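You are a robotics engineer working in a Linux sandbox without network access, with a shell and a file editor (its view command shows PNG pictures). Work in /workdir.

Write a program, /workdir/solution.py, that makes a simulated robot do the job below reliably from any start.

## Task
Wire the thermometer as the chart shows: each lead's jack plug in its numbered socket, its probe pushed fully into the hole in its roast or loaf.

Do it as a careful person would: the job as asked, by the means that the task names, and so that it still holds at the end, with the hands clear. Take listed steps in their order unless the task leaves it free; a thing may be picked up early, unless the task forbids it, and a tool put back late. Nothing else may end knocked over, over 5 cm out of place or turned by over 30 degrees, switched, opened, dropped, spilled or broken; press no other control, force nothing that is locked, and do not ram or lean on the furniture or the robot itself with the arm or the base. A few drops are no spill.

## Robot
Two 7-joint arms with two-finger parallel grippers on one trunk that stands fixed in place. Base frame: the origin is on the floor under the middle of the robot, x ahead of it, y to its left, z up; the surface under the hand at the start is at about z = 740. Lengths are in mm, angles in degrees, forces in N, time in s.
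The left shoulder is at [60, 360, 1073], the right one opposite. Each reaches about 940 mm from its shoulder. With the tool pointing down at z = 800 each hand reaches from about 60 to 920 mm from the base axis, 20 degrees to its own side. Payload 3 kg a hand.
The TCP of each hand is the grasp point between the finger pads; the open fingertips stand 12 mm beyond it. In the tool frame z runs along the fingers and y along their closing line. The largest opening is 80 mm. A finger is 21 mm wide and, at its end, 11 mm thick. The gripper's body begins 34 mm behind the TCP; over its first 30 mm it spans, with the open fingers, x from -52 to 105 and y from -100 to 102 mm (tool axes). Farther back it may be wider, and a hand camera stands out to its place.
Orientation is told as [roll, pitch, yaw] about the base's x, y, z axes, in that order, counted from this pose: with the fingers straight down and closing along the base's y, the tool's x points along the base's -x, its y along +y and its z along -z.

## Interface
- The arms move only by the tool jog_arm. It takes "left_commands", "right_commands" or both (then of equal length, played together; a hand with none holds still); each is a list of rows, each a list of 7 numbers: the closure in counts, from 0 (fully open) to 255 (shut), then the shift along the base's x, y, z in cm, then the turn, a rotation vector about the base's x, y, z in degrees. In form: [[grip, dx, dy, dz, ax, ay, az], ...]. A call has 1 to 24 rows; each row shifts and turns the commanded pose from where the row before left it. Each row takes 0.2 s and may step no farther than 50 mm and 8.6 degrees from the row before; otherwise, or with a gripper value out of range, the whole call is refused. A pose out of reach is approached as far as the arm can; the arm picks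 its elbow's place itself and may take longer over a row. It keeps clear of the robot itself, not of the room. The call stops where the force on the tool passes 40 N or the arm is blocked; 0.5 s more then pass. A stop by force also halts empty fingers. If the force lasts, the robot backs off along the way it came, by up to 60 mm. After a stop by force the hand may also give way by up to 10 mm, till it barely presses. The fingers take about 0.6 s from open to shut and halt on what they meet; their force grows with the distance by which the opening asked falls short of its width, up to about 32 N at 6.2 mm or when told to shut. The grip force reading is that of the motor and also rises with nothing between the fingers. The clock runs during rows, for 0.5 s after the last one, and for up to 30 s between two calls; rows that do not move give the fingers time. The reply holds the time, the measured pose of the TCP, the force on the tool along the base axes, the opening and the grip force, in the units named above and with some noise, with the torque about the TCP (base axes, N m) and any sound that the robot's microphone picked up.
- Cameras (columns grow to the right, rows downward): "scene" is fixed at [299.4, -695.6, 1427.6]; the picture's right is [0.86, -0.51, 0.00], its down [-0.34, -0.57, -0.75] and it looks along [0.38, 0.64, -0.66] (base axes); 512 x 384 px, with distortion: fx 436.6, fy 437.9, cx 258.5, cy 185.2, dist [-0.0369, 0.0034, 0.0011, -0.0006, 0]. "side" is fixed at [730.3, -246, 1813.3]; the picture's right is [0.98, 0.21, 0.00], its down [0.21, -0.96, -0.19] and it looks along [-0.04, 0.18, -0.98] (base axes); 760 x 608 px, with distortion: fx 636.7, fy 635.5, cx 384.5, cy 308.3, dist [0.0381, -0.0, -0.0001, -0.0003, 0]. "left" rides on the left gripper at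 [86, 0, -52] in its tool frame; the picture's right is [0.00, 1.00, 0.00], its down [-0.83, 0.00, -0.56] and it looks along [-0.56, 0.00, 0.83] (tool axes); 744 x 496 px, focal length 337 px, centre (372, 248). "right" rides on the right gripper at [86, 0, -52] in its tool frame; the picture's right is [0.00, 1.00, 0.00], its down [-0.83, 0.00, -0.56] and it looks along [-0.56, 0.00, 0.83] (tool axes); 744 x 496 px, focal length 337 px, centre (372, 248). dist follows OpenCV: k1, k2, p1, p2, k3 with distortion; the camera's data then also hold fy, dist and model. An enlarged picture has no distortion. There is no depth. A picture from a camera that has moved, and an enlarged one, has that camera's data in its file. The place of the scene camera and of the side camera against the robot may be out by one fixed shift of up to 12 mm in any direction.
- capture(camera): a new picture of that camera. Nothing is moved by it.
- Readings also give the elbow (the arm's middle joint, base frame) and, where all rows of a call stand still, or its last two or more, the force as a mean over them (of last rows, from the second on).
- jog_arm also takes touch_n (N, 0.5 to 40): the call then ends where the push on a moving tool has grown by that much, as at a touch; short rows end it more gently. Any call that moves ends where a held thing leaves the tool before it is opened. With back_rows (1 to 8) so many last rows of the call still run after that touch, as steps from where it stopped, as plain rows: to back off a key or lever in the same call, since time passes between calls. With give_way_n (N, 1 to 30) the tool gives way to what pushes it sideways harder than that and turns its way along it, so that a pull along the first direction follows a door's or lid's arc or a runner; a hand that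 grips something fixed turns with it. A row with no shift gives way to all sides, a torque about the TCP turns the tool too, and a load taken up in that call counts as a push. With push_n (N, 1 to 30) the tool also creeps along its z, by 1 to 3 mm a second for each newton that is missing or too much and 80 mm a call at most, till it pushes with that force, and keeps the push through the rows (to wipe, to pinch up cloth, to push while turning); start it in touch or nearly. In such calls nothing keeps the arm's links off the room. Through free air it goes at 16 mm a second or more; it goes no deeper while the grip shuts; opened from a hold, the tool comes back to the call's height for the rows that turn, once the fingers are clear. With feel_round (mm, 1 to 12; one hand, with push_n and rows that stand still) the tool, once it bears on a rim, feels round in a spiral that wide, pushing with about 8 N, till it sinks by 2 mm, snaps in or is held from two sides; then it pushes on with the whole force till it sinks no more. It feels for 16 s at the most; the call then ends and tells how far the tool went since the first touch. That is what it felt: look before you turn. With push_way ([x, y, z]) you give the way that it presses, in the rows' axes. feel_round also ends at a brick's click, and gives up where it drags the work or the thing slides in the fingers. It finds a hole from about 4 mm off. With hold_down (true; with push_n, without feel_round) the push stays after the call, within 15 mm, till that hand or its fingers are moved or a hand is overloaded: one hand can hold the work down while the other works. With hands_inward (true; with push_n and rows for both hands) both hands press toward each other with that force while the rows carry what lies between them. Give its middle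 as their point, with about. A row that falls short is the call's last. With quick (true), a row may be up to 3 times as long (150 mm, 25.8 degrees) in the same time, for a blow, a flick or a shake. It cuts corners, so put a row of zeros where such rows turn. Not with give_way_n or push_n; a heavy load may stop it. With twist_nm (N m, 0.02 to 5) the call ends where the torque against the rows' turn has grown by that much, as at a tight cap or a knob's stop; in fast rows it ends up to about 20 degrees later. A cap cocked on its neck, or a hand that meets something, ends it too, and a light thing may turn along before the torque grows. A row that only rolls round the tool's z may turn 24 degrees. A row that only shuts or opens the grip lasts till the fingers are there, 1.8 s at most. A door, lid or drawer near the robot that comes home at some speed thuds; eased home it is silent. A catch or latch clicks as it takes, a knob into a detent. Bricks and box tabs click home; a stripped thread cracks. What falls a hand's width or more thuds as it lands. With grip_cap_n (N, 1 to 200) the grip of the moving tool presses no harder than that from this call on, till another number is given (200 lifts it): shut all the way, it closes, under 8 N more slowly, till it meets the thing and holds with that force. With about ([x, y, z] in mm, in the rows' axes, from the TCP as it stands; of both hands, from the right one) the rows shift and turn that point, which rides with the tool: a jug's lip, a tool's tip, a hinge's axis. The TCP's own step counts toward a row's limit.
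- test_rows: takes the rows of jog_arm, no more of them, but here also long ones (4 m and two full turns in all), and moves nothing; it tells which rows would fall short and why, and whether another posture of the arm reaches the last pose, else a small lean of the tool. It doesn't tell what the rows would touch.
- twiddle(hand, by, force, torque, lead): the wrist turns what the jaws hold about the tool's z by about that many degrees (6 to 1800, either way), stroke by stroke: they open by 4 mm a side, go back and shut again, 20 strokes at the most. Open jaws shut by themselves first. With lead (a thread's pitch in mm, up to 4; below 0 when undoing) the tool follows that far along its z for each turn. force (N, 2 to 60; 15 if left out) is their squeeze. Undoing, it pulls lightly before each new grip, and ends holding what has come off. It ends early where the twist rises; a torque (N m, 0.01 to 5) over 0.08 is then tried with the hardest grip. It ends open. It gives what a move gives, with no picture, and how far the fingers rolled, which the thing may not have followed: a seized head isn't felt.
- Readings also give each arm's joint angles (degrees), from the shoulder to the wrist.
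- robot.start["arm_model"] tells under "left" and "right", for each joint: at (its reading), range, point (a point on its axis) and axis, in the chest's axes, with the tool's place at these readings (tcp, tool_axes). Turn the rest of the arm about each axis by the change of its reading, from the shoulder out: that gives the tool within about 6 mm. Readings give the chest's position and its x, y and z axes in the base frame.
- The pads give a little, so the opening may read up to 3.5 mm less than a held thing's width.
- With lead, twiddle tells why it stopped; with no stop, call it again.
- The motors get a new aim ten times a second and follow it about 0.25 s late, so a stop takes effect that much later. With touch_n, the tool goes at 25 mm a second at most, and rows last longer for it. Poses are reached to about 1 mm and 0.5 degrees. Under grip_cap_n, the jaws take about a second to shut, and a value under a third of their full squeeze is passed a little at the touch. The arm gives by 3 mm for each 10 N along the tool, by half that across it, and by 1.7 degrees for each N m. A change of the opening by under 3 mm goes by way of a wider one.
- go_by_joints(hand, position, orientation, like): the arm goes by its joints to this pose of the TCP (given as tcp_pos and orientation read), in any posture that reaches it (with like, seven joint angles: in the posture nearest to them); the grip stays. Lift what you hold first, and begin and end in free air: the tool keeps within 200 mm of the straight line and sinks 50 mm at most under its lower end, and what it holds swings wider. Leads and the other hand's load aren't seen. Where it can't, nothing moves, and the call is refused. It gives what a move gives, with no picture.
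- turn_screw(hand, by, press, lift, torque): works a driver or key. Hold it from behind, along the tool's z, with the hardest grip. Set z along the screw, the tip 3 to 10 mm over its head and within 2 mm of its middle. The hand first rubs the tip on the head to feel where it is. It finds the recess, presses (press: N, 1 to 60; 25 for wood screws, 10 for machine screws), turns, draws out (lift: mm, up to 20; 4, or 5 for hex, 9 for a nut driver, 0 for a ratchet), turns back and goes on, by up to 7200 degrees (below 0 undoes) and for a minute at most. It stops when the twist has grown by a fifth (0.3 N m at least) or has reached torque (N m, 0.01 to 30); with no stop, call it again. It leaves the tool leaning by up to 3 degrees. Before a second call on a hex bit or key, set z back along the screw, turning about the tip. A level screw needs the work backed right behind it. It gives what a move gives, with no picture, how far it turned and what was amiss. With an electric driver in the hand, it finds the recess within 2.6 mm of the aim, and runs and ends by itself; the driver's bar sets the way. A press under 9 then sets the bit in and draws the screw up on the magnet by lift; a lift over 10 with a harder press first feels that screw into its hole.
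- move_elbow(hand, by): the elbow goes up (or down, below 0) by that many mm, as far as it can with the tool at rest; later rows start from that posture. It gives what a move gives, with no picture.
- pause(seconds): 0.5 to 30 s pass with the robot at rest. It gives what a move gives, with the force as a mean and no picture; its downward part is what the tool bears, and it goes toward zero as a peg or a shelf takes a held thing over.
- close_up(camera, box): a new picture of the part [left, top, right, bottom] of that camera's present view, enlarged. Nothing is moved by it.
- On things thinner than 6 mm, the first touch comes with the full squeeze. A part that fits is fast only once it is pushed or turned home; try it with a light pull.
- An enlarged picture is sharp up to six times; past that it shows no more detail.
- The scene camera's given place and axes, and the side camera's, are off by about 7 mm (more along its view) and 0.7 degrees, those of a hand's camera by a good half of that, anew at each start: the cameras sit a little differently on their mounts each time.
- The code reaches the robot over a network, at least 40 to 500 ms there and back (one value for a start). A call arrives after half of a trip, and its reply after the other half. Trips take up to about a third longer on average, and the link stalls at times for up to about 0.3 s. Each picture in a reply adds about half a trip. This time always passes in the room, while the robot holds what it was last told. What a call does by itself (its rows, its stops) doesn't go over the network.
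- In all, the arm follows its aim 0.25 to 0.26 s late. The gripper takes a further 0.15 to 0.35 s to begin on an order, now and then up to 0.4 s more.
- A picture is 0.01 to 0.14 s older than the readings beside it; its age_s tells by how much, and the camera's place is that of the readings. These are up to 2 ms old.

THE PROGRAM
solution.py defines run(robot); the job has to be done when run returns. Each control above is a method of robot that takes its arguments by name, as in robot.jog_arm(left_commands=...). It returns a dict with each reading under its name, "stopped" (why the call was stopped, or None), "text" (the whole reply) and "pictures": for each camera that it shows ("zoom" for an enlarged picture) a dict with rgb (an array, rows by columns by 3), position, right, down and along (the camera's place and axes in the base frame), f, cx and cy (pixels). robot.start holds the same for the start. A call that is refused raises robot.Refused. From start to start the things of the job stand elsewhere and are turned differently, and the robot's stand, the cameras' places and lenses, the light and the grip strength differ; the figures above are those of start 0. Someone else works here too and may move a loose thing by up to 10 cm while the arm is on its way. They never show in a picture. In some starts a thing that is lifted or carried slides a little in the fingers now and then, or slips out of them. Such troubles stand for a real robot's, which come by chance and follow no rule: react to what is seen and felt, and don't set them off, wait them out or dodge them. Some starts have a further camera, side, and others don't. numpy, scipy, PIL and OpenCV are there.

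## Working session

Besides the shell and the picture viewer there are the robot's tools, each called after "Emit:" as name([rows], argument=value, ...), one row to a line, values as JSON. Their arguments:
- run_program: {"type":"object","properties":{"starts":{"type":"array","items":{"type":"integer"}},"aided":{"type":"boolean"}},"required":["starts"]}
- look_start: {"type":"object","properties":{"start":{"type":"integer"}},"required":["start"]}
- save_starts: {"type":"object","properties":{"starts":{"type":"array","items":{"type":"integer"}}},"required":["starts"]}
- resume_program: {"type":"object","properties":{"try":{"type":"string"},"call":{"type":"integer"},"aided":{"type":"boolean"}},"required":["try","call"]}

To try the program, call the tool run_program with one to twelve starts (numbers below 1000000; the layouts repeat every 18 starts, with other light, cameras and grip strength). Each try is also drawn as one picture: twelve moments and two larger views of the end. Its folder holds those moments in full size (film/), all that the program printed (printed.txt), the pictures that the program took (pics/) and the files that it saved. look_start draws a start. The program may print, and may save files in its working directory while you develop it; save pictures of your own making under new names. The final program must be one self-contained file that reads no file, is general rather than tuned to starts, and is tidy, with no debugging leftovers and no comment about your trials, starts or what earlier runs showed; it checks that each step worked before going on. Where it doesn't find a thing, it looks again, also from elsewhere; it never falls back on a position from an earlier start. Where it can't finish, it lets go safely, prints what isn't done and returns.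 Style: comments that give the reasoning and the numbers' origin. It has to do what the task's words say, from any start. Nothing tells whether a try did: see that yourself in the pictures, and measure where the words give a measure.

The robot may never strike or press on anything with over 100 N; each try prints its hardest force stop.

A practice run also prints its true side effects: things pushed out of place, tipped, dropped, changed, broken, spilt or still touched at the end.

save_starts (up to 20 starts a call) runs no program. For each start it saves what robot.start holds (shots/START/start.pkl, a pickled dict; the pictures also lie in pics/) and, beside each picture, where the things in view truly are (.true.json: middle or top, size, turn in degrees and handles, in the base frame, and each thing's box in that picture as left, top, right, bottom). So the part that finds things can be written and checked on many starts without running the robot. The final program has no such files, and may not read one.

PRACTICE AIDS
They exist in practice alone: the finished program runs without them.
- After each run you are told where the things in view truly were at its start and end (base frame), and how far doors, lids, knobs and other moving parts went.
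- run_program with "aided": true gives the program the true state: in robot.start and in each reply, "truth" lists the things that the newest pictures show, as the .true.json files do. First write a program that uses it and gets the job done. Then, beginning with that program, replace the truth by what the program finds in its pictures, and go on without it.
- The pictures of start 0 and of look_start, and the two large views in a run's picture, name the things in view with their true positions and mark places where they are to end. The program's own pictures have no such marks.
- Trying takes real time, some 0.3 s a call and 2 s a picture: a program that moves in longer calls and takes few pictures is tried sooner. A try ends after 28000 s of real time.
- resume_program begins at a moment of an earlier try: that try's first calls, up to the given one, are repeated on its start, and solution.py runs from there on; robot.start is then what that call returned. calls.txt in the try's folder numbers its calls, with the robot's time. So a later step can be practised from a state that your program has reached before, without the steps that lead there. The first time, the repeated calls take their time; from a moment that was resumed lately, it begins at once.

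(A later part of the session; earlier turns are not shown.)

Emit:
resume_program(try="007_start3", call=49, aided=true)

```text
start 3: the program ran to its end; ended at 117 s after 33 calls; force stops 0; side effects: th yellow lead jack is still touched; picture: runs/009_start3/film.png
truly, at the start (base frame, mm): blue probe lead middle [646.0, -23.0, 742.0]; blue jack plug middle [640.0, 248.0, 746.0], turned -177.0 degrees; blue probe middle [654.0, -319.0, 747.0], turned 1.0 degrees; yellow probe lead middle [595.0, 62.0, 742.0]; yellow jack plug middle [583.0, -209.0, 746.0], turned 179.0 degrees; yellow probe middle [610.0, 358.0, 747.0], turned -4.0 degrees; green probe lead middle [689.0, 56.0, 742.0]; green jack plug middle [680.0, -215.0, 746.0], turned 180.0 degrees; green probe middle [699.0, 352.0, 747.0], turned -3.0 degrees; red probe lead middle [563.0, -19.0, 742.0]; red jack plug middle [577.0, 251.0, 746.0], turned 179.0 degrees; red probe middle [548.0, -315.0, 747.0], turned -4.0 degrees; bread loaf middle [842.0, 208.0, 794.0], turned -86.0 degrees; beef roast middle [826.0, 348.0, 786.0], turned -86.0 degrees; grey thermometer middle [813.0, 10.0, 804.0], turned -90.0 degrees; pork roast middle [856.0, -191.0, 782.0], turned -91.0 degrees
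truly, at the end (base frame, mm): blue probe lead middle [646.0, -23.0, 742.0]; blue jack plug middle [640.0, 248.0, 746.0], turned -177.0 degrees; blue probe middle [654.0, -319.0, 747.0], turned 1.0 degrees; yellow probe lead middle [605.0, 129.0, 753.0]; yellow jack plug middle [754.0, 29.0, 788.0], turned -32.0 degrees; yellow probe middle [606.0, 385.0, 748.0], turned 9.0 degrees; green probe lead middle [689.0, 56.0, 742.0]; green jack plug middle [680.0, -215.0, 746.0], turned 180.0 degrees; green probe middle [699.0, 352.0, 747.0], turned -3.0 degrees; red probe lead middle [563.0, -19.0, 742.0]; red jack plug middle [577.0, 251.0, 746.0], turned 173.0 degrees; red probe middle [548.0, -315.0, 747.0], turned -3.0 degrees; grey thermometer middle [816.0, 10.0, 804.0], turned -91.0 degrees; bread loaf middle [842.0, 208.0, 794.0], turned -86.0 degrees; pork roast middle [856.0, -191.0, 782.0], turned -91.0 degrees; roasting tin middle [835.0, 278.0, 749.0], turned -86.0 degrees
1.0, 0)]
[-7.79, 1.35, 0.23]
22 move [744.   29.  799.5] right [739.5, 30.2, 799.8] [-0.2, -27.6, -0.2] F [-7.3, 2.3, 0.6] w 11.2 22.8  
    [('plug', [755.0, 30.0, 788.0], 167.0, 90), ('thermometer', [815.0, 10.0, 804.0], -91.0, 0)]
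[-7.81, 1.22, 0.49]
23 move [745.   29.  799.5] right [742.5, 29.4, 799.2] [-0.3, -27.5, 0.0] F [-10.4, -0.6, 2.1] w 11.2 22.7  
    [('plug', [756.0, 30.0, 788.0], 158.0, 90), ('thermometer', [816.0, 10.0, 804.0], -91.0, 0)]
[-9.26, 0.83, 0.84]
24 move [746.   29.  799.5] right [743.0, 29.2, 799.1] [-0.3, -27.7, -0.1] F [-10.9, 1.0, 1.6] w 11.2 23.7  
    [('plug', [756.0, 30.0, 788.0], 107.0, 90), ('thermometer', [817.0, 10.0, 804.0], -91.0, 0)]
[-10.01, 1.44, 1.74]
26 move [745.   29.  799.5] right [743.0, 29.3, 798.9] [-0.3, -27.7, -0.1] F [-9.3, 0.8, 1.7] w 11.2 23.5  
    [('plug', [756.0, 30.0, 788.0], 155.0, 90), ('thermometer', [817.0, 10.0, 804.0], -91.0, 0)]
[-8.69, 1.04, 1.31]
27 move [744.   29.  799.5] right [742.9, 29.3, 798.8] [-0.4, -27.8, -0.1] F [-4.7, 1.7, -0.2] w 11.2 23.3  
    [('plug', [756.0, 30.0, 788.0], 163.0, 90), ('thermometer', [817.0, 10.0, 804.0], -91.0, 0)]
[-6.86, 0.71, 1.27]
28 move [743.   29.  799.5] right [742.9, 29.2, 798.8] [-0.4, -27.8, 0.0] F [-1.8, 2.2, 0.7] w 11.2 23.2  
    [('plug', [756.0, 30.0, 788.0], 162.0, 90), ('thermometer', [817.0, 10.0, 804.0], -91.0, 0)]
[-1.76, 2.23, 0.36]
29 move [742.   29.  799.5] right [742.8, 29.1, 798.8] [-0.3, -27.7, 0.0] F [3.0, 3.8, -0.3] w 11.2 23.7  
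    [('plug', [756.0, 30.0, 788.0], 158.0, 90), ('thermometer', [817.0, 10.0, 804.0], -91.0, 0)]
[2.83, 3.77, -0.07]
30 move [741.   29.  799.5] right [742.7, 29.0, 798.9] [-0.3, -27.6, 0.1] F [3.2, 4.2, -2.2] w 11.2 23.0  
    [('plug', [756.0, 30.0, 788.0], 135.0, 90), ('thermometer', [817.0, 10.0, 804.0], -91.0, 0)]
[3.21, 4.17, -1.68]
31 move [740.   29.  799.5] right [741.8, 28.4, 799.9] [-0.2, -27.5, 0.0] F [4.0, 3.8, -0.9] w 11.2 23.2  
    [('plug', [755.0, 29.0, 788.0], -24.0, 90), ('thermometer', [816.0, 10.0, 804.0], -91.0, 0)]
[4.78, 3.82, -1.76]
32 move [739.   29.  799.5] right [739.9, 28.3, 800.5] [-0.2, -27.5, 0.0] F [6.3, 3.9, 0.0] w 11.2 22.5  
    [('plug', [754.0, 29.0, 788.0], -31.0, 90), ('thermometer', [816.0, 10.0, 804.0], -91.0, 0)]
[6.18, 3.13, -0.55]
33 move [738.   29.  799.5] right [739.4, 28.2, 800.5] [-0.2, -27.5, 0.0] F [5.8, 3.0, -0.3] w 11.2 23.1  
    [('plug', [754.0, 29.0, 788.0], -32.0, 90), ('thermometer', [816.0, 10.0, 804.0], -91.0, 0)]
[6.21, 3.18, -0.5]
```

```bash
cd /workdir; cat runs/009*/printed.txt | cut -c1-220 | sed 's/ move \[[^]]*\] right//; s/\.0\([],)]\)/\1/g' | tr '\n' ' ' | sed 's/ \([0-9]\+ \[7\)/\n\1/g' | cut -c1-230
```

```text
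1 [714.7, 28.5, 799.1] [-0.4, -27.3, 0.3] F [-0.9, 0.4, -0.3] w 11.2 22.9       [('plug', [729, 28, 788], 168, 91), ('thermometer', [813, 10, 804], -90, 0)]
3 [717.1, 29.5, 800.1] [-0.4, -27.3, 0.2] F [0.3, 0.7, -0.2] w 11.2 22.9       [('plug', [732, 28, 787], 167, 91), ('thermometer', [813, 10, 804], -90, 0)]
5 [728.1, 29.2, 798.1] [-0.5, -27.1, 0.3] F [-1.7, 1, -0.1] w 11.2 22.8       [('plug', [742, 29, 787], 170, 91), ('thermometer', [813, 10, 804], -90, 0)]
7 [729, 28.6, 799.7] [-0.5, -27.2, 0.2] F [-1.5, 0.3, -0.9] w 11.2 22.6       [('plug', [743, 29, 787], 168, 91), ('thermometer', [813, 10, 804], -90, 0)] [-2.22, 0.03, -1.26]
8 [729, 28.5, 799.8] [-0.5, -27.1, 0.3] F [-2.5, 0.9, -2.3] w 11.2 23.1       [('plug', [743, 29, 788], 167, 91), ('thermometer', [813, 10, 804], -90, 0)] [-2.61, 1, -2.17]
9 [729.6, 29.3, 799.4] [-0.5, -27.2, 0.3] F [-1.2, 0.7, -0.8] w 11.2 23.5       [('plug', [744, 29, 787], 168, 91), ('thermometer', [813, 10, 804], -90, 0)] [-2.09, 0.55, -1.73]
10 [730, 29.2, 799.4] [-0.3, -27.1, 0.3] F [-1.6, 1.8, -0.5] w 11.2 22.9       [('plug', [744, 29, 787], 170, 91), ('thermometer', [813, 10, 804], -90, 0)] [-2.11, 1.56, -0.72]
11 [731, 28.2, 799.1] [-0.3, -27.2, 0.1] F [-1.9, 1.6, 0.2] w 11.2 23.4       [('plug', [745, 29, 788], 171, 91), ('thermometer', [813, 10, 804], -90, 0)] [-2.64, 2.28, -0.19]
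12 [731.4, 28.2, 799.2] [-0.3, -27.2, 0.1] F [-2.4, 2.3, 0.3] w 11.2 22.6       [('plug', [746, 29, 788], 171, 91), ('thermometer', [813, 10, 804], -90, 0)] [-3.67, 2.51, 0.07]
13 [732.7, 29.2, 799.9] [-0.4, -27, 0] F [-4.7, 1.1, -0.4] w 11.2 22.5       [('plug', [747, 29, 788], 167, 91), ('thermometer', [813, 10, 804], -90, 0)] [-4.61, 0.78, 0.22]
14 [735.5, 28.9, 799] [-0.4, -27, -0.1] F [-6.1, 0.1, 1.4] w 11.2 23.5       [('plug', [748, 29, 788], 168, 91), ('thermometer', [813, 10, 804], -90, 0)] [-6.19, -0.26, 1.36]
15 [735.2, 28.5, 799.8] [-0.4, -27.1, 0] F [-7.3, 0, 0.5] w 11.2 23.2       [('plug', [748, 29, 788], 166, 91), ('thermometer', [813, 10, 804], -90, 0)] [-7.67, 0.03, 0.02]
16 [735.2, 29.5, 799.6] [-0.4, -27.1, -0.1] F [-6.1, -0.8, 0.8] w 11.2 23.1       [('plug', [750, 29, 788], 166, 91), ('thermometer', [813, 10, 804], -90, 0)] [-5.87, -0.3, 0.01]
17 [736.4, 29.4, 799.7] [-0.3, -27.2, 0] F [-6.7, -0.6, 0.2] w 11.2 23.6  {'heard': 'snap'}     [('plug', [752, 29, 788], 166, 91), ('thermometer', [813, 10, 804], -90, 0)] [-6.4, -0.7, 0.55]
18 [736.5, 29.4, 799.7] [-0.3, -27.2, 0] F [-5.3, -0.9, 0.4] w 11.2 23.0       [('plug', [752, 29, 788], 167, 91), ('thermometer', [813, 10, 804], -90, 0)] [-5.92, -0.45, 0.52]
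19 [739.6, 29.5, 798.9] [-0.4, -27.4, -0.1] F [-8, 0.3, 1.3] w 11.2 22.9       [('plug', [753, 29, 788], 168, 91), ('thermometer', [814, 10, 804], -91, 0)] [-8.24, -0.28, 0.64]
20 [739.8, 29.5, 799] [-0.2, -27.5, -0.1] F [-9.1, 0.4, 0.4] w 11.2 22.8       [('plug', [753, 29, 788], 170, 91), ('thermometer', [814, 10, 804], -91, 0)] [-9.1, 0.08, 1.08]
21 [739.5, 30.2, 799.8] [-0.2, -27.6, -0.2] F [-7.6, 1.5, 0] w 11.2 23.1       [('plug', [755, 30, 788], 168, 90), ('thermometer', [815, 10, 804], -91, 0)] [-7.79, 1.35, 0.23]
22 [739.5, 30.2, 799.8] [-0.2, -27.6, -0.2] F [-7.3, 2.3, 0.6] w 11.2 22.8       [('plug', [755, 30, 788], 167, 90), ('thermometer', [815, 10, 804], -91, 0)] [-7.81, 1.22, 0.49]
23 [742.5, 29.4, 799.2] [-0.3, -27.5, 0] F [-10.4, -0.6, 2.1] w 11.2 22.7       [('plug', [756, 30, 788], 158, 90), ('thermometer', [816, 10, 804], -91, 0)] [-9.26, 0.83, 0.84]
24 [743, 29.2, 799.1] [-0.3, -27.7, -0.1] F [-10.9, 1, 1.6] w 11.2 23.7       [('plug', [756, 30, 788], 107, 90), ('thermometer', [817, 10, 804], -91, 0)] [-10.01, 1.44, 1.74]
26 [743, 29.3, 798.9] [-0.3, -27.7, -0.1] F [-9.3, 0.8, 1.7] w 11.2 23.5       [('plug', [756, 30, 788], 155, 90), ('thermometer', [817, 10, 804], -91, 0)] [-8.69, 1.04, 1.31]
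27 [742.9, 29.3, 798.8] [-0.4, -27.8, -0.1] F [-4.7, 1.7, -0.2] w 11.2 23.3       [('plug', [756, 30, 788], 163, 90), ('thermometer', [817, 10, 804], -91, 0)] [-6.86, 0.71, 1.27]
28 [742.9, 29.2, 798.8] [-0.4, -27.8, 0] F [-1.8, 2.2, 0.7] w 11.2 23.2       [('plug', [756, 30, 788], 162, 90), ('thermometer', [817, 10, 804], -91, 0)] [-1.76, 2.23, 0.36]
29 [742.8, 29.1, 798.8] [-0.3, -27.7, 0] F [3, 3.8, -0.3] w 11.2 23.7       [('plug', [756, 30, 788], 158, 90), ('thermometer', [817, 10, 804], -91, 0)] [2.83, 3.77, -0.07]
30 [742.7, 29, 798.9] [-0.3, -27.6, 0.1] F [3.2, 4.2, -2.2] w 11.2 23.0       [('plug', [756, 30, 788], 135, 90), ('thermometer', [817, 10, 804], -91, 0)] [3.21, 4.17, -1.68]
31 [741.8, 28.4, 799.9] [-0.2, -27.5, 0] F [4, 3.8, -0.9] w 11.2 23.2       [('plug', [755, 29, 788], -24, 90), ('thermometer', [816, 10, 804], -91, 0)] [4.78, 3.82, -1.76]
32 [739.9, 28.3, 800.5] [-0.2, -27.5, 0] F [6.3, 3.9, 0] w 11.2 22.5       [('plug', [754, 29, 788], -31, 90), ('thermometer', [816, 10, 804], -91, 0)] [6.18, 3.13, -0.55]
33 [739.4, 28.2, 800.5] [-0.2, -27.5, 0] F [5.8, 3, -0.3] w 11.2 23.1       [('plug', [754, 29, 788], -32, 90), ('thermometer', [816, 10, 804], -91, 0)] [6.21, 3.18, -0.5] 
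```

```bash
cd /workdir && ls -la . dev runs && cat dev/lib0.py && cat dev/e7.py && cat dev/cam.py dev/truth.py dev/showlog.py dev/mont.py
```

```text
.:
total 36
drwxr-xr-x  8 agent agent 4096 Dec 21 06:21 .
drwxr-xr-x 22 root  root  4096 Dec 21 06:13 ..
drwxr-xr-x  2 agent agent 4096 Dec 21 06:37 dev
drwxr-xr-x  2 agent agent 4096 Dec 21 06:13 pics
drwxr-xr-x 10 agent agent 4096 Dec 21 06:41 runs
drwxr-xr-x 20 agent agent 4096 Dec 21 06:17 shots
-rw-r--r--  1 agent agent 3752 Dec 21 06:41 solution.py
drwxr-xr-x  3 agent agent 4096 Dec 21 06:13 start0
drwxr-xr-x  2 agent agent 4096 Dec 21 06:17 view

dev:
total 64
drwxr-xr-x 2 agent agent 4096 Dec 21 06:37 .
drwxr-xr-x 8 agent agent 4096 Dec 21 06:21 ..
-rw-r--r-- 1 agent agent 2320 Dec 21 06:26 ba.py
-rw-r--r-- 1 agent agent  589 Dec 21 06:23 cam.py
-rw-r--r-- 1 agent agent 1134 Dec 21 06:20 e1.py
-rw-r--r-- 1 agent agent 2275 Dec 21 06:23 e2.py
-rw-r--r-- 1 agent agent  773 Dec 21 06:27 e3.py
-rw-r--r-- 1 agent agent 1374 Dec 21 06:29 e4.py
-rw-r--r-- 1 agent agent 1263 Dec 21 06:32 e5.py
-rw-r--r-- 1 agent agent 1300 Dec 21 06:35 e6.py
-rw-r--r-- 1 agent agent  726 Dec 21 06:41 e7.py
-rw-r--r-- 1 agent agent 3026 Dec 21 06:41 lib0.py
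-rw-r--r-- 1 agent agent  931 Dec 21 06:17 mont.py
-rw-r--r-- 1 agent agent  481 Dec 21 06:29 showlog.py
-rw-r--r-- 1 agent agent  795 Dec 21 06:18 truth.py
-rw-r--r-- 1 agent agent 1329 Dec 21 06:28 wander.py

runs:
total 40
drwxr-xr-x 10 agent agent 4096 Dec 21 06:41 .
drwxr-xr-x  8 agent agent 4096 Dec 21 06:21 ..
drwxr-xr-x  4 agent agent 4096 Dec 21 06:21 002_start0
drwxr-xr-x  4 agent agent 4096 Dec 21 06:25 003_start0
drwxr-xr-x  4 agent agent 4096 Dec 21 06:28 004_start0
drwxr-xr-x  4 agent agent 4096 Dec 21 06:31 005_start0
drwxr-xr-x  4 agent agent 4096 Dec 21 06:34 006_start0
drwxr-xr-x  4 agent agent 4096 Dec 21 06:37 007_start3
drwxr-xr-x  4 agent agent 4096 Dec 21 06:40 008_start3
drwxr-xr-x  4 agent agent 4096 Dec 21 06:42 009_start3
import numpy as np, cv2, pickle, time
from scipy.spatial.transform import Rotation as Rot
np.set_printoptions(precision=1,suppress=True,linewidth=170)
R0=np.diag([-1.,1.,-1.])
def rpy2R(o): return Rot.from_euler('xyz',o,degrees=True).as_matrix()@R0
def R2rpy(R): return Rot.from_matrix(R@R0).as_euler('xyz',degrees=True)
class Bot:
    def __init__(s,robot):
        s.r=robot; s.last=robot.start; s.n=0; s.log=[]
        s.grip={h:(255 if s.last[h+'_finger_force']>5 else int(round(255*(1-s.last[h+'_gripper_width']/80)))) for h in ('left','right')}
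        s.cmd={h:s.pose(h) for h in ('left','right')}
    def pose(s,h): return np.array(s.last[h+'_tcp_pos'],float), rpy2R(s.last[h+'_orientation'])
    def call(s,name,**k):
        r=getattr(s.r,name)(**k)
        if 'left_tcp_pos' in r: s.last=r
        s.n+=1
        return r
    def T(s): return {t['name']:t for t in s.last['truth']}
    def show(s,h,t=''):
        r=s.last
        print(s.n,t,h,r[h+'_tcp_pos'],r[h+'_orientation'],'F',r[h+'_wrist_force'],'w',r[h+'_gripper_width'],r[h+'_finger_force'],(r['stopped'] or '')[:70],{k:v for k,v in r.items() if not k.startswith(('left_','right_','chest','stopped','left joints','right joints')) and k not in ('text','truth','pictures','stopped','time')} or '')
    def jog(s,h,rows,**k):
        return s.call('jog_arm',**{h+'_commands':[[float(x) for x in r] for r in rows]},**k)
    def move(s,h,p,R=None,step=40,ang=7,settle=0,**k):
        p0,Ra=s.cmd[h]
        if R is None: R=Ra
        d=np.array(p,float)-p0; rv=np.degrees(Rot.from_matrix(R@Ra.T).as_rotvec())
        n=int(max(1,np.ceil(np.linalg.norm(d)/step),np.ceil(np.linalg.norm(rv)/ang)))
        rows=[[s.grip[h],*(d/n/10),*(rv/n)]]*n+[[s.grip[h],0,0,0,0,0,0]]*settle
        for i in range(0,len(rows),24):
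            r=s.jog(h,rows[i:i+24],**k)
            if r['stopped']: break
        s.cmd[h]=(np.array(p,float),R)
        if r['stopped'] or 'push_n' in k or 'out of reach' in r['text']: s.cmd[h]=s.pose(h)
        s.show(h,'move %s'%np.array(p,float))
        return r
    def rel(s,h,d,**k): return s.move(h,s.cmd[h][0]+d,**k)
    def setgrip(s,h,g,**k):
        s.grip[h]=g
        r=s.jog(h,[[g,0,0,0,0,0,0]]*2,**k)
        s.show(h,'grip')
        return r
    def snap(s,h,tag='',box=None):
        r=s.call('capture',camera=h) if box is None else s.call('close_up',camera=h,box=box)
        p=list(r['pictures'].values())[0]
        hh=h if h in s.cmd else 'left'
        s.log.append(dict(tag=tag,h=h,pic=p,pose=s.pose(hh),w=s.last[hh+'_gripper_width'],box=box,truth=r.get('truth')))
        return p
    def end(s,c,kind):
        T=s.T(); t=T[c+' '+kind]; cen=np.array(t['centre']); co=np.array(T[c+' probe lead']['corners'])
        e=co[np.argmin(np.linalg.norm(co-cen,axis=1))]; d=cen-e; 
        return cen,np.degrees(np.arctan2(d[1],d[0]))
def save(name,obj): pickle.dump(obj,open(name+'.pkl','wb'))
def brief(b,*names):
    T=b.T(); print('   ',[(n.split()[-1],T[n]['centre'],T[n]['yaw'],T[n]['tilt']) for n in names if n in T])
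def run(robot):
    b=Bot(robot); h='right'
    Z=[250,300,494,463]
    N=('yellow jack plug','grey thermometer')
    b.move(h,[715,29,799.5],rpy2R([0,-27,0])); b.snap(h,'pre',Z); brief(b,*N)
    for dy,dz in ((0,0),(0,1),(0,-1),(1,0),(-1,0)):
        b.move(h,[718,29+dy,799.5+dz]); b.snap(h,'pre %d %d'%(dy,dz),Z); brief(b,*N)
        r=b.move(h,[728,29+dy,799.5+dz],touch_n=3,step=1); b.snap(h,'touch',Z); brief(b,*N)
        if b.pose(h)[0][0]>726.5: break
    for i in range(18):
        b.rel(h,[1,0,0],settle=3); brief(b,*N); print(b.last.get('right_mean force'))
    b.snap(h,'push',Z)
    for i in range(8):
        b.rel(h,[-1,0,0],settle=3); brief(b,*N); print(b.last.get('right_mean force'))
    save('log',b.log)
import cv2, numpy as np, json
def load(p):
    c=json.load(open(p+'.json')); c={k:(np.array(v) if isinstance(v,list) else v) for k,v in c.items()}
    c['rgb']=cv2.imread(p+'.png')[:,:,::-1].copy(); return c
def ray(c,u,v):
    d=c['along']+c['right']*(u-c['cx'])/c['f']+c['down']*(v-c['cy'])/c['f']; return d/np.linalg.norm(d)
def hit(c,u,v,n,d):
    r=ray(c,u,v); n=np.array(n,float); return c['position']+r*(d-n@c['position'])/(n@r)
def proj(c,p):
    d=np.array(p)-c['position']; z=d@c['along']
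    return np.stack([c['cx']+c['f']*(d@c['right'])/z, c['cy']+c['f']*(d@c['down'])/z],-1)
import json,glob,pickle,numpy as np
def truth(i):
    d={}
    for f in glob.glob(f'/workdir/shots/{i}/pics/*.true.json'):
        for t in json.load(open(f))['things']: d[t['name']]=t
    return d
if __name__=='__main__':
  for i in range(18):
    d=truth(i); s=pickle.load(open(f'shots/{i}/start.pkl','rb'))
    print(i,s['left_tcp_pos'],s['left_orientation'],s['right_tcp_pos'],s['right_orientation'],s['chest position'])
    print('   ',' | '.join(f"{n.split()[0][:4]} {t['centre']} {t['yaw']}".replace('.0','') for n,t in d.items() if 'probe' not in n and 'plug' not in n))
    for c in 'blue yellow green red'.split():
        print('     ',c,' '.join(f"{k} {d[c+' '+k]['centre']} {d[c+' '+k]['yaw']} {d[c+' '+k]['tilt']}".replace('.0','') for k in ('jack plug','probe') if c+' '+k in d))
import pickle,sys,cv2,glob
sys.path.insert(0,'/workdir/dev')
from mont import montage
f=sorted(glob.glob('/workdir/runs/*/log.pkl'))[-1] if len(sys.argv)<2 or sys.argv[1]=='-' else sys.argv[1]
L=pickle.load(open(f,'rb'))
idx=eval(sys.argv[2]) if len(sys.argv)>2 else range(len(L))
cols=int(sys.argv[3]) if len(sys.argv)>3 else 4
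cv2.imwrite('/workdir/view/a.png',montage([L[i]['pic']['rgb'][:,:,::-1] for i in idx],cols,min(744,1800//cols),['%d %s'%(i,L[i]['tag']) for i in idx]))
import cv2, numpy as np, sys
def montage(imgs, cols, w=None, labels=None):
    out=[]
    w = w or imgs[0].shape[1]
    h = max(int(round(i.shape[0]*w/i.shape[1])) for i in imgs)
    for k,i in enumerate(imgs):
        j=cv2.resize(i,(w,int(round(i.shape[0]*w/i.shape[1]))),interpolation=cv2.INTER_AREA if w<i.shape[1] else cv2.INTER_CUBIC)
        t=np.zeros((h,w,3),np.uint8); t[:j.shape[0]]=j
        if labels is not None:
            cv2.putText(t,str(labels[k]),(4,16),0,0.55,(0,0,0),3); cv2.putText(t,str(labels[k]),(4,16),0,0.55,(0,255,255),1)
        out.append(t)
    while len(out)%cols: out.append(np.zeros_like(out[0]))
    return np.vstack([np.hstack(out[r:r+cols]) for r in range(0,len(out),cols)])
if __name__=='__main__':
    o,cols,w=sys.argv[1],int(sys.argv[2]),int(sys.argv[3])
    fs=sys.argv[4:]
    cv2.imwrite(o,montage([cv2.imread(f) for f in fs],cols,w,['/'.join(f.split('/')[-3::2])[-28:] for f in fs]))
```

View /workdir/start0/pics/000_scene.png

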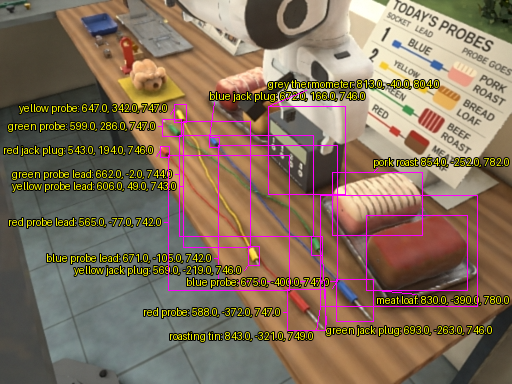

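View /workdir/start0/pics/000_side.png

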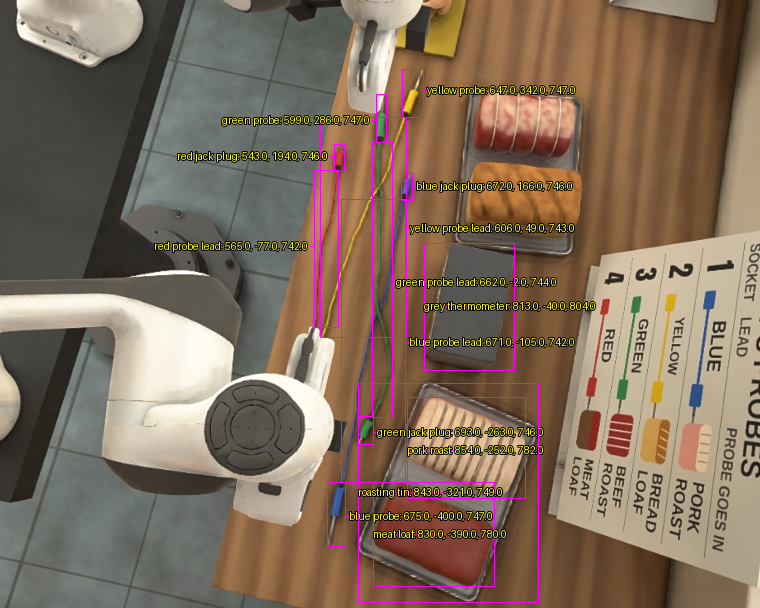

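```bash
cd /workdir && python3 dev/truth.py; cat shots/0/pics/000_side.true.json | head -c 2500
```

```text
0 [625.8, 190.8, 1098.3] [0.0, 0.0, -0.1] [633.2, -268.0, 1056.6] [0.0, -0.1, 0.0] [0.7, -0.2, 1073.7]
    pork [854, -252, 782] -101 | meat [830, -390, 780] -101 | roas [843, -321, 749] -101 | grey [813, -40, 804] -90
      blue jack plug [672, 166, 746] -179 90 probe [675, -400, 747] -1 90
      yellow jack plug [569, -219, 746] -103 89 probe [647, 342, 747] -9 90
      green jack plug [693, -263, 746] 169 90 probe [599, 286, 747] 3 90
      red jack plug [543, 194, 746] -174 90 probe [588, -372, 747] 4 90
1 [544.7, 242.1, 1092.4] [-0.1, 0.0, 0.0] [619.3, -183.0, 1056.1] [0.0, 0.0, 0.0] [-0.2, -0.7, 1072.1]
    grey [787, 9, 804] -83 | pork [848, -185, 782] -88 | meat [856, -325, 780] -88 | roas [853, -255, 749] -88
      blue jack plug [644, 199, 746] 172 90 probe [663, -355, 747] -10 90
      yellow jack plug [532, -207, 746] 180 90 probe [551, 359, 747] -3 90
      green jack plug [716, -187, 746] -173 90 probe [668, 377, 747] -4 90
      red jack plug [711, 318, 746] 174 90 probe [614, -237, 747] -11 90
2 [555.0, 320.5, 1109.8] [0.1, 0.1, 0.0] [632.0, -238.2, 1117.4] [0.1, 0.0, 0.0] [0.4, 1.4, 1072.9]
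    meat [841, -275, 780] -87 | pork [832, -135, 782] -87 | beef [826, 384, 786] -88 | roas [838, -205, 749] -87
      blue jack plug [644, 354, 746] -179 90 probe [633, -213, 747] -89 89
      yellow jack plug [559, -162, 746] 179 90 probe [584, 405, 747] -3 90
      green jack plug [706, -143, 746] -177 90 probe [696, 423, 747] 0 90
      red jack plug [582, 179, 746] -167 90 probe [679, -379, 747] 9 90
3 [556.5, 259.8, 1053.6] [0.0, -0.1, 0.0] [546.3, -163.4, 1045.4] [0.0, 0.0, 0.0] [-0.0, 0.4, 1073.3]
    brea [842, 208, 794] -86 | beef [826, 348, 786] -86 | grey [813, 10, 804] -90 | pork [856, -191, 782] -91
      blue jack plug [640, 248, 746] -177 90 probe [654, -319, 747] 1 90
      yellow jack plug [583, -209, 746] 179 90 probe [610, 358, 747] -4 90
      green jack plug [680, -215, 746] 180 90 probe [699, 352, 747] -3 90
      red jack plug [577, 251, 746] 179 90 probe [548, -315, 747] -4 90
4 [514.5, 282.7, 1084.7] [0.0, 0.0, 0.1] [659.7, -206.0, 1127.7] [0.0, 0.1, 0.0] [0.5, 0.7, 1073.0]
    meat [822, -230, 780] -97 | pork [835, -91, 782] -97 | roas [830, -161, 749] -97 | grey [804, 108, 804] -92
      blue jack plug [635, 296, 746] -79 89 probe [680, -267, 747] 1 90
      yellow jack plug [547, -86, 746] 176 90 probe [605, 478, 747] -7 90
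      green jack plug [664, -141, 746] -178 90 probe [649, 425, 747] 2 90
      red jack plug [709, 437, 746] 173 90 probe [612, -113, 747] 7 90
5 [561.9, 207.8, 1042.3] [0.0, 0.0, 0.1] [531.9, -273.6, 1139.6] [-0.1, 0.0, 0.0] [-0.4, -0.7, 1072.9]
    grey [813, 10, 804] -90 | brea [871, 219, 794] -82 | beef [844, 357, 786] -82 | roas [859, 288, 749] -82
      blue jack plug [622, 325, 746] -177 90 probe [633, -241, 747] 0 90
      yellow jack plug [532, -272, 746] 178 90 probe [567, 294, 747] -5 90
      green jack plug [665, -219, 746] -178 90 probe [663, 348, 747] -1 90
      red jack plug [618, 196, 746] -89 89 probe [648, -370, 747] 2 90
6 [652.5, 246.3, 1062.6] [0.1, -0.1, 0.0] [483.3, -183.5, 1112.3] [0.0, 0.0, 0.0] [-0.5, 0.5, 1073.1]
    brea [853, 199, 794] -85 | beef [834, 338, 786] -85 | roas [845, 269, 749] -85 | grey [815, 8, 804] -91
      blue jack plug [633, 210, 746] -177 90 probe [670, -354, 747] 3 90
      yellow jack plug [624, -189, 746] -174 90 probe [592, 377, 747] 2 90
      green jack plug [634, -287, 746] -176 90 probe [672, 274, 747] -6 90
      red jack plug [580, 186, 746] -177 90 probe [587, -381, 747] 0 90
7 [609.9, 231.5, 1098.8] [0.0, -0.1, -0.1] [529.1, -257.7, 1108.6] [0.0, -0.1, -0.1] [-0.1, 0.5, 1072.8]
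    brea [826, 207, 794] -90 | beef [820, 347, 786] -90 | roas [824, 277, 749] -90 | grey [813, 10, 804] -90
      blue jack plug [606, 374, 746] -172 90 probe [650, -189, 747] 3 90
      yellow jack plug [547, -163, 746] -177 90 probe [536, 404, 747] 0 90
      green jack plug [683, -163, 746] -178 90 probe [677, 404, 747] 0 90
      red jack plug [660, 282, 746] -163 90 probe [589, -271, 747] -10 90
8 [627.6, 205.4, 1080.8] [0.0, -0.2, 0.0] [494.1, -214.7, 1081.6] [0.0, 0.0, -0.1] [-0.1, -0.1, 1073.3]
    brea [842, 151, 794] -94 | beef [845, 291, 786] -94 | roas [845, 221, 749] -94 | grey [826, -36, 804] -85
      blue jack plug [650, 282, 746] -179 90 probe [645, -285, 747] -1 90
      yellow jack plug [547, -265, 746] 180 90 probe [553, 302, 747] -1 90
      green jack plug [696, -382, 746] -176 90 probe [676, 185, 747] 1 90
      red jack plug [540, 134, 746] -85 89 probe [603, -429, 747] 5 90
9 [522.4, 244.9, 1113.6] [0.0, 0.0, 0.0] [564.4, -254.0, 1116.1] [-0.1, 0.0, 0.0] [-1.0, -0.2, 1073.9]
    meat [844, -332, 780] -96
      blue jack plug [646, 254, 746] -167 90 probe [648, -300, 747] 4 90
      yellow jack plug [665, -223, 746] -179 90 probe [632, 333, 747] -15 90
      green jack plug [693, -206, 746] -179 90 probe [697, 361, 747] -1 90
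      red jack plug [534, 252, 746] -173 90 probe [584, -313, 747] 4 90
10 [611.1, 294.3, 1069.1] [0.0, 0.0, 0.0] [580.7, -125.2, 1074.1] [0.0, -0.1, 0.2] [-0.8, -0.1, 1072.6]
    brea [825, 244, 794] -90 | beef [819, 384, 786] -90 | pork [820, -126, 782] -90 | roas [823, 314, 749] -90
      blue jack plug [662, 252, 746] -179 90 probe [657, -315, 747] -1 90
      yellow jack plug [535, -151, 746] 178 90 probe [573, 414, 747] -5 90
      green jack plug [669, -160, 746] 180 90 probe [690, 406, 747] -3 90
      red jack plug [590, 251, 746] 178 90 probe [547, -314, 747] -5 90
11 [533.3, 252.7, 1127.8] [0.0, 0.0, -0.1] [578.2, -282.1, 1109.3] [-0.1, 0.0, 0.0] [-0.6, -0.0, 1072.9]
    meat [839, -333, 780] -99 | pork [858, -194, 782] -99
      blue jack plug [644, 310, 746] -177 90 probe [657, -256, 747] 0 90
      yellow jack plug [626, -164, 746] -177 90 probe [605, 403, 747] 1 90
      green jack plug [693, -250, 746] -176 90 probe [674, 317, 747] 1 90
      red jack plug [602, 210, 746] 175 90 probe [548, -355, 747] -7 90
12 [630.5, 112.4, 1049.5] [0.0, 0.0, 0.0] [570.2, -306.0, 1142.0] [0.0, 0.0, 0.0] [-0.5, 0.1, 1074.1]
    brea [847, 87, 794] -90 | beef [839, 227, 786] -90 | grey [813, -90, 804] -90 | roas [844, 157, 749] -90
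      blue jack plug [658, 251, 746] 180 90 probe [638, -315, 747] -3 90
      yellow jack plug [548, -397, 746] -177 90 probe [538, 170, 747] 0 90
      green jack plug [695, -460, 746] -176 90 probe [670, 107, 747] 2 90
      red jack plug [601, 112, 746] -179 90 probe [595, -455, 747] -1 90
13 [526.7, 276.0, 1138.9] [0.0, 0.0, 0.0] [617.6, -278.9, 1108.9] [0.0, 0.0, -0.1] [0.1, -0.3, 1072.6]
    meat [840, -321, 780] -94 | pork [848, -182, 782] -94 | roas [845, -252, 749] -94
      blue jack plug [661, 238, 746] -90 90 probe [662, -325, 747] -1 90
      yellow jack plug [558, -273, 746] -179 90 probe [562, 294, 747] -1 90
      green jack plug [676, -225, 746] -174 90 probe [647, 338, 747] 0 90
      red jack plug [611, 168, 746] 176 90 probe [556, -396, 747] -6 90
14 [659.6, 206.3, 1069.6] [0.0, 0.0, 0.0] [618.7, -305.9, 1084.1] [0.0, 0.1, 0.1] [-0.3, 1.4, 1073.1]
    brea [861, 160, 794] -83 | beef [837, 299, 786] -83 | roas [850, 230, 749] -83 | grey [785, -36, 804] -83
      blue jack plug [629, 347, 746] -178 90 probe [631, -220, 747] -1 90
      yellow jack plug [538, -243, 746] -179 90 probe [548, 324, 747] -2 90
      green jack plug [644, -337, 746] 178 90 probe [679, 229, 747] -4 90
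      red jack plug [579, 179, 746] -178 90 probe [582, -388, 747] -1 90
15 [465.7, 354.8, 1136.8] [0.0, -0.1, 0.0] [626.5, -118.7, 1063.2] [0.1, 0.0, 0.0] [0.1, 0.2, 1072.6]
    pork [838, -84, 782] -94 | meat [831, -224, 780] -94 | roas [836, -154, 749] -94 | grey [813, 110, 804] -90
      blue jack plug [650, 373, 746] -178 90 probe [656, -194, 747] 0 90
      yellow jack plug [576, -94, 746] -175 90 probe [542, 472, 747] 3 90
      green jack plug [696, -119, 746] 179 90 probe [724, 447, 747] -4 90
      red jack plug [618, 307, 746] 179 90 probe [588, -259, 747] -4 90
16 [621.8, 255.8, 1083.9] [0.0, 0.0, -0.1] [649.1, -247.4, 1109.6] [0.0, 0.1, 0.0] [-0.8, -0.4, 1073.4]
    brea [850, 213, 794] -85 | beef [831, 352, 786] -85 | meat [830, -316, 780] -93 | pork [836, -176, 782] -93
      blue jack plug [656, 366, 746] -180 90 probe [537, -166, 751] 4 95
      yellow jack plug [536, -236, 746] 171 90 probe [554, 331, 747] -2 90
      green jack plug [700, -273, 746] -179 90 probe [703, 294, 747] -1 90
      red jack plug [678, 144, 746] 176 90 probe [616, -419, 747] -7 90
17 [596.6, 263.1, 1053.3] [0.0, 0.0, 0.0] [540.4, -244.1, 1072.1] [-0.1, -0.2, 0.0] [0.1, -0.0, 1072.8]
    brea [867, 194, 794] -92 | beef [864, 334, 786] -92 | grey [797, 13, 804] -90 | roas [867, 264, 749] -92
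      blue jack plug [655, 341, 746] 180 90 probe [663, -225, 747] 8 90
      yellow jack plug [544, -251, 746] 180 90 probe [544, 316, 747] -1 90
      green jack plug [725, -202, 746] -175 90 probe [695, 365, 747] 2 90
      red jack plug [539, 194, 746] -167 90 probe [666, -358, 747] 12 90
{"time_s": 0.0, "things": [{"name": "blue probe lead", "centre": [671.0, -105.0, 742.0], "corners": [[675.0, -351.0, 746.0], [675.0, -351.0, 746.0], [672.0, 142.0, 746.0], [672.0, 142.0, 746.0]], "top_z": 746.0, "box": [341, 199, 405, 482]}, {"name": "blue jack plug", "centre": [672.0, 166.0, 746.0], "size": [12.0, 12.0, 50.0], "yaw": -179.0, "tilt": 90, "foot_top_z": [740.0, 752.0], "box": [401, 173, 412, 200]}, {"name": "blue probe", "centre": [675.0, -400.0, 747.0], "size": [14.0, 14.0, 100.0], "yaw": -1.0, "tilt": 90, "foot_top_z": [740.0, 754.0], "box": [327, 482, 345, 546]}, {"name": "yellow probe lead", "centre": [606.0, 49.0, 743.0], "corners": [[573.0, -196.0, 747.0], [641.0, 293.0, 746.0], [641.0, 293.0, 746.0], [573.0, -196.0, 747.0]], "top_z": 747.0, "box": [320, 117, 406, 337]}, {"name": "yellow jack plug", "centre": [569.0, -219.0, 746.0], "size": [12.0, 12.0, 50.0], "yaw": -103.0, "tilt": 89, "foot_top_z": [740.0, 753.0]}, {"name": "yellow probe", "centre": [647.0, 342.0, 747.0], "size": [14.0, 14.0, 100.0], "yaw": -9.0, "tilt": 90, "foot_top_z": [740.0, 754.0], "box": [402, 69, 423, 117]}, {"name": "green probe lead", "centre": [662.0, -2.0, 744.0], "corners": [[699.0, -239.0, 746.0], [699.0, -239.0, 746.0], [606.0, 238.0, 746.0], [606.0, 238.0, 746.0]], "top_z": 746.0, "box": [372, 142, 392, 417]}, {"name": "green jack plug", "centre": [693.0, -263.0, 746.0], "size": [12.0, 12.0, 50.0], "yaw": 169.0, "tilt": 90, "foot_top_z": [740.0, 752.0], "box": [358, 416, 373, 444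]}, {"name": "green probe", "centre": [599.0, 286.0, 747.0], "size": [14.0, 14.0, 100.0], "yaw": 3.0, "tilt": 90, "foot_top_z": [740.0, 754.0], "box": [376, 94, 386, 142]}, {"name": "red probe lead", "centre": [565.0, -77.0, 742.0], "corners": [[584.0, -323.0, 746.0], [584.0, -323.0, 746.0], [545.0, 170.0, 746.0], [545.0, 170.0, 746.0]], "top_z": 746.0, "box": [314, 170, 338, 327]}, {"name": "red jack plug", "centre": [543.0, 194.0, 746.0], "size": [12.0, 12.0, 50.0], "yaw": -174.0, "tilt": 90, "foot_top_z": [740.0, 752.0], "box": [334, 144, 344, 171]}, {"name": "red probe", "centre": [588.0, -372.0, 747.0], "size": [14.0, 14.0, 100.0], "yaw": 4.0, "tilt": 90, "foot_top_z": [740.0, 754.0]}, {"name": "pork roast", "centre": [854.0, -252.0, 782.0], "size": [110.0, 165.0, 77.0], "yaw": -101.0, "tilt": 0, "foot_top_z": [744.0, 821.0], "box": [407, 397, 525, 498]}, {"name": "meat loaf", "centre": [830.0, -390.0, 780.0], "size": [102.0, 170.0, 73.0], "yaw": -101.0, "tilt": 0, "foot_
```

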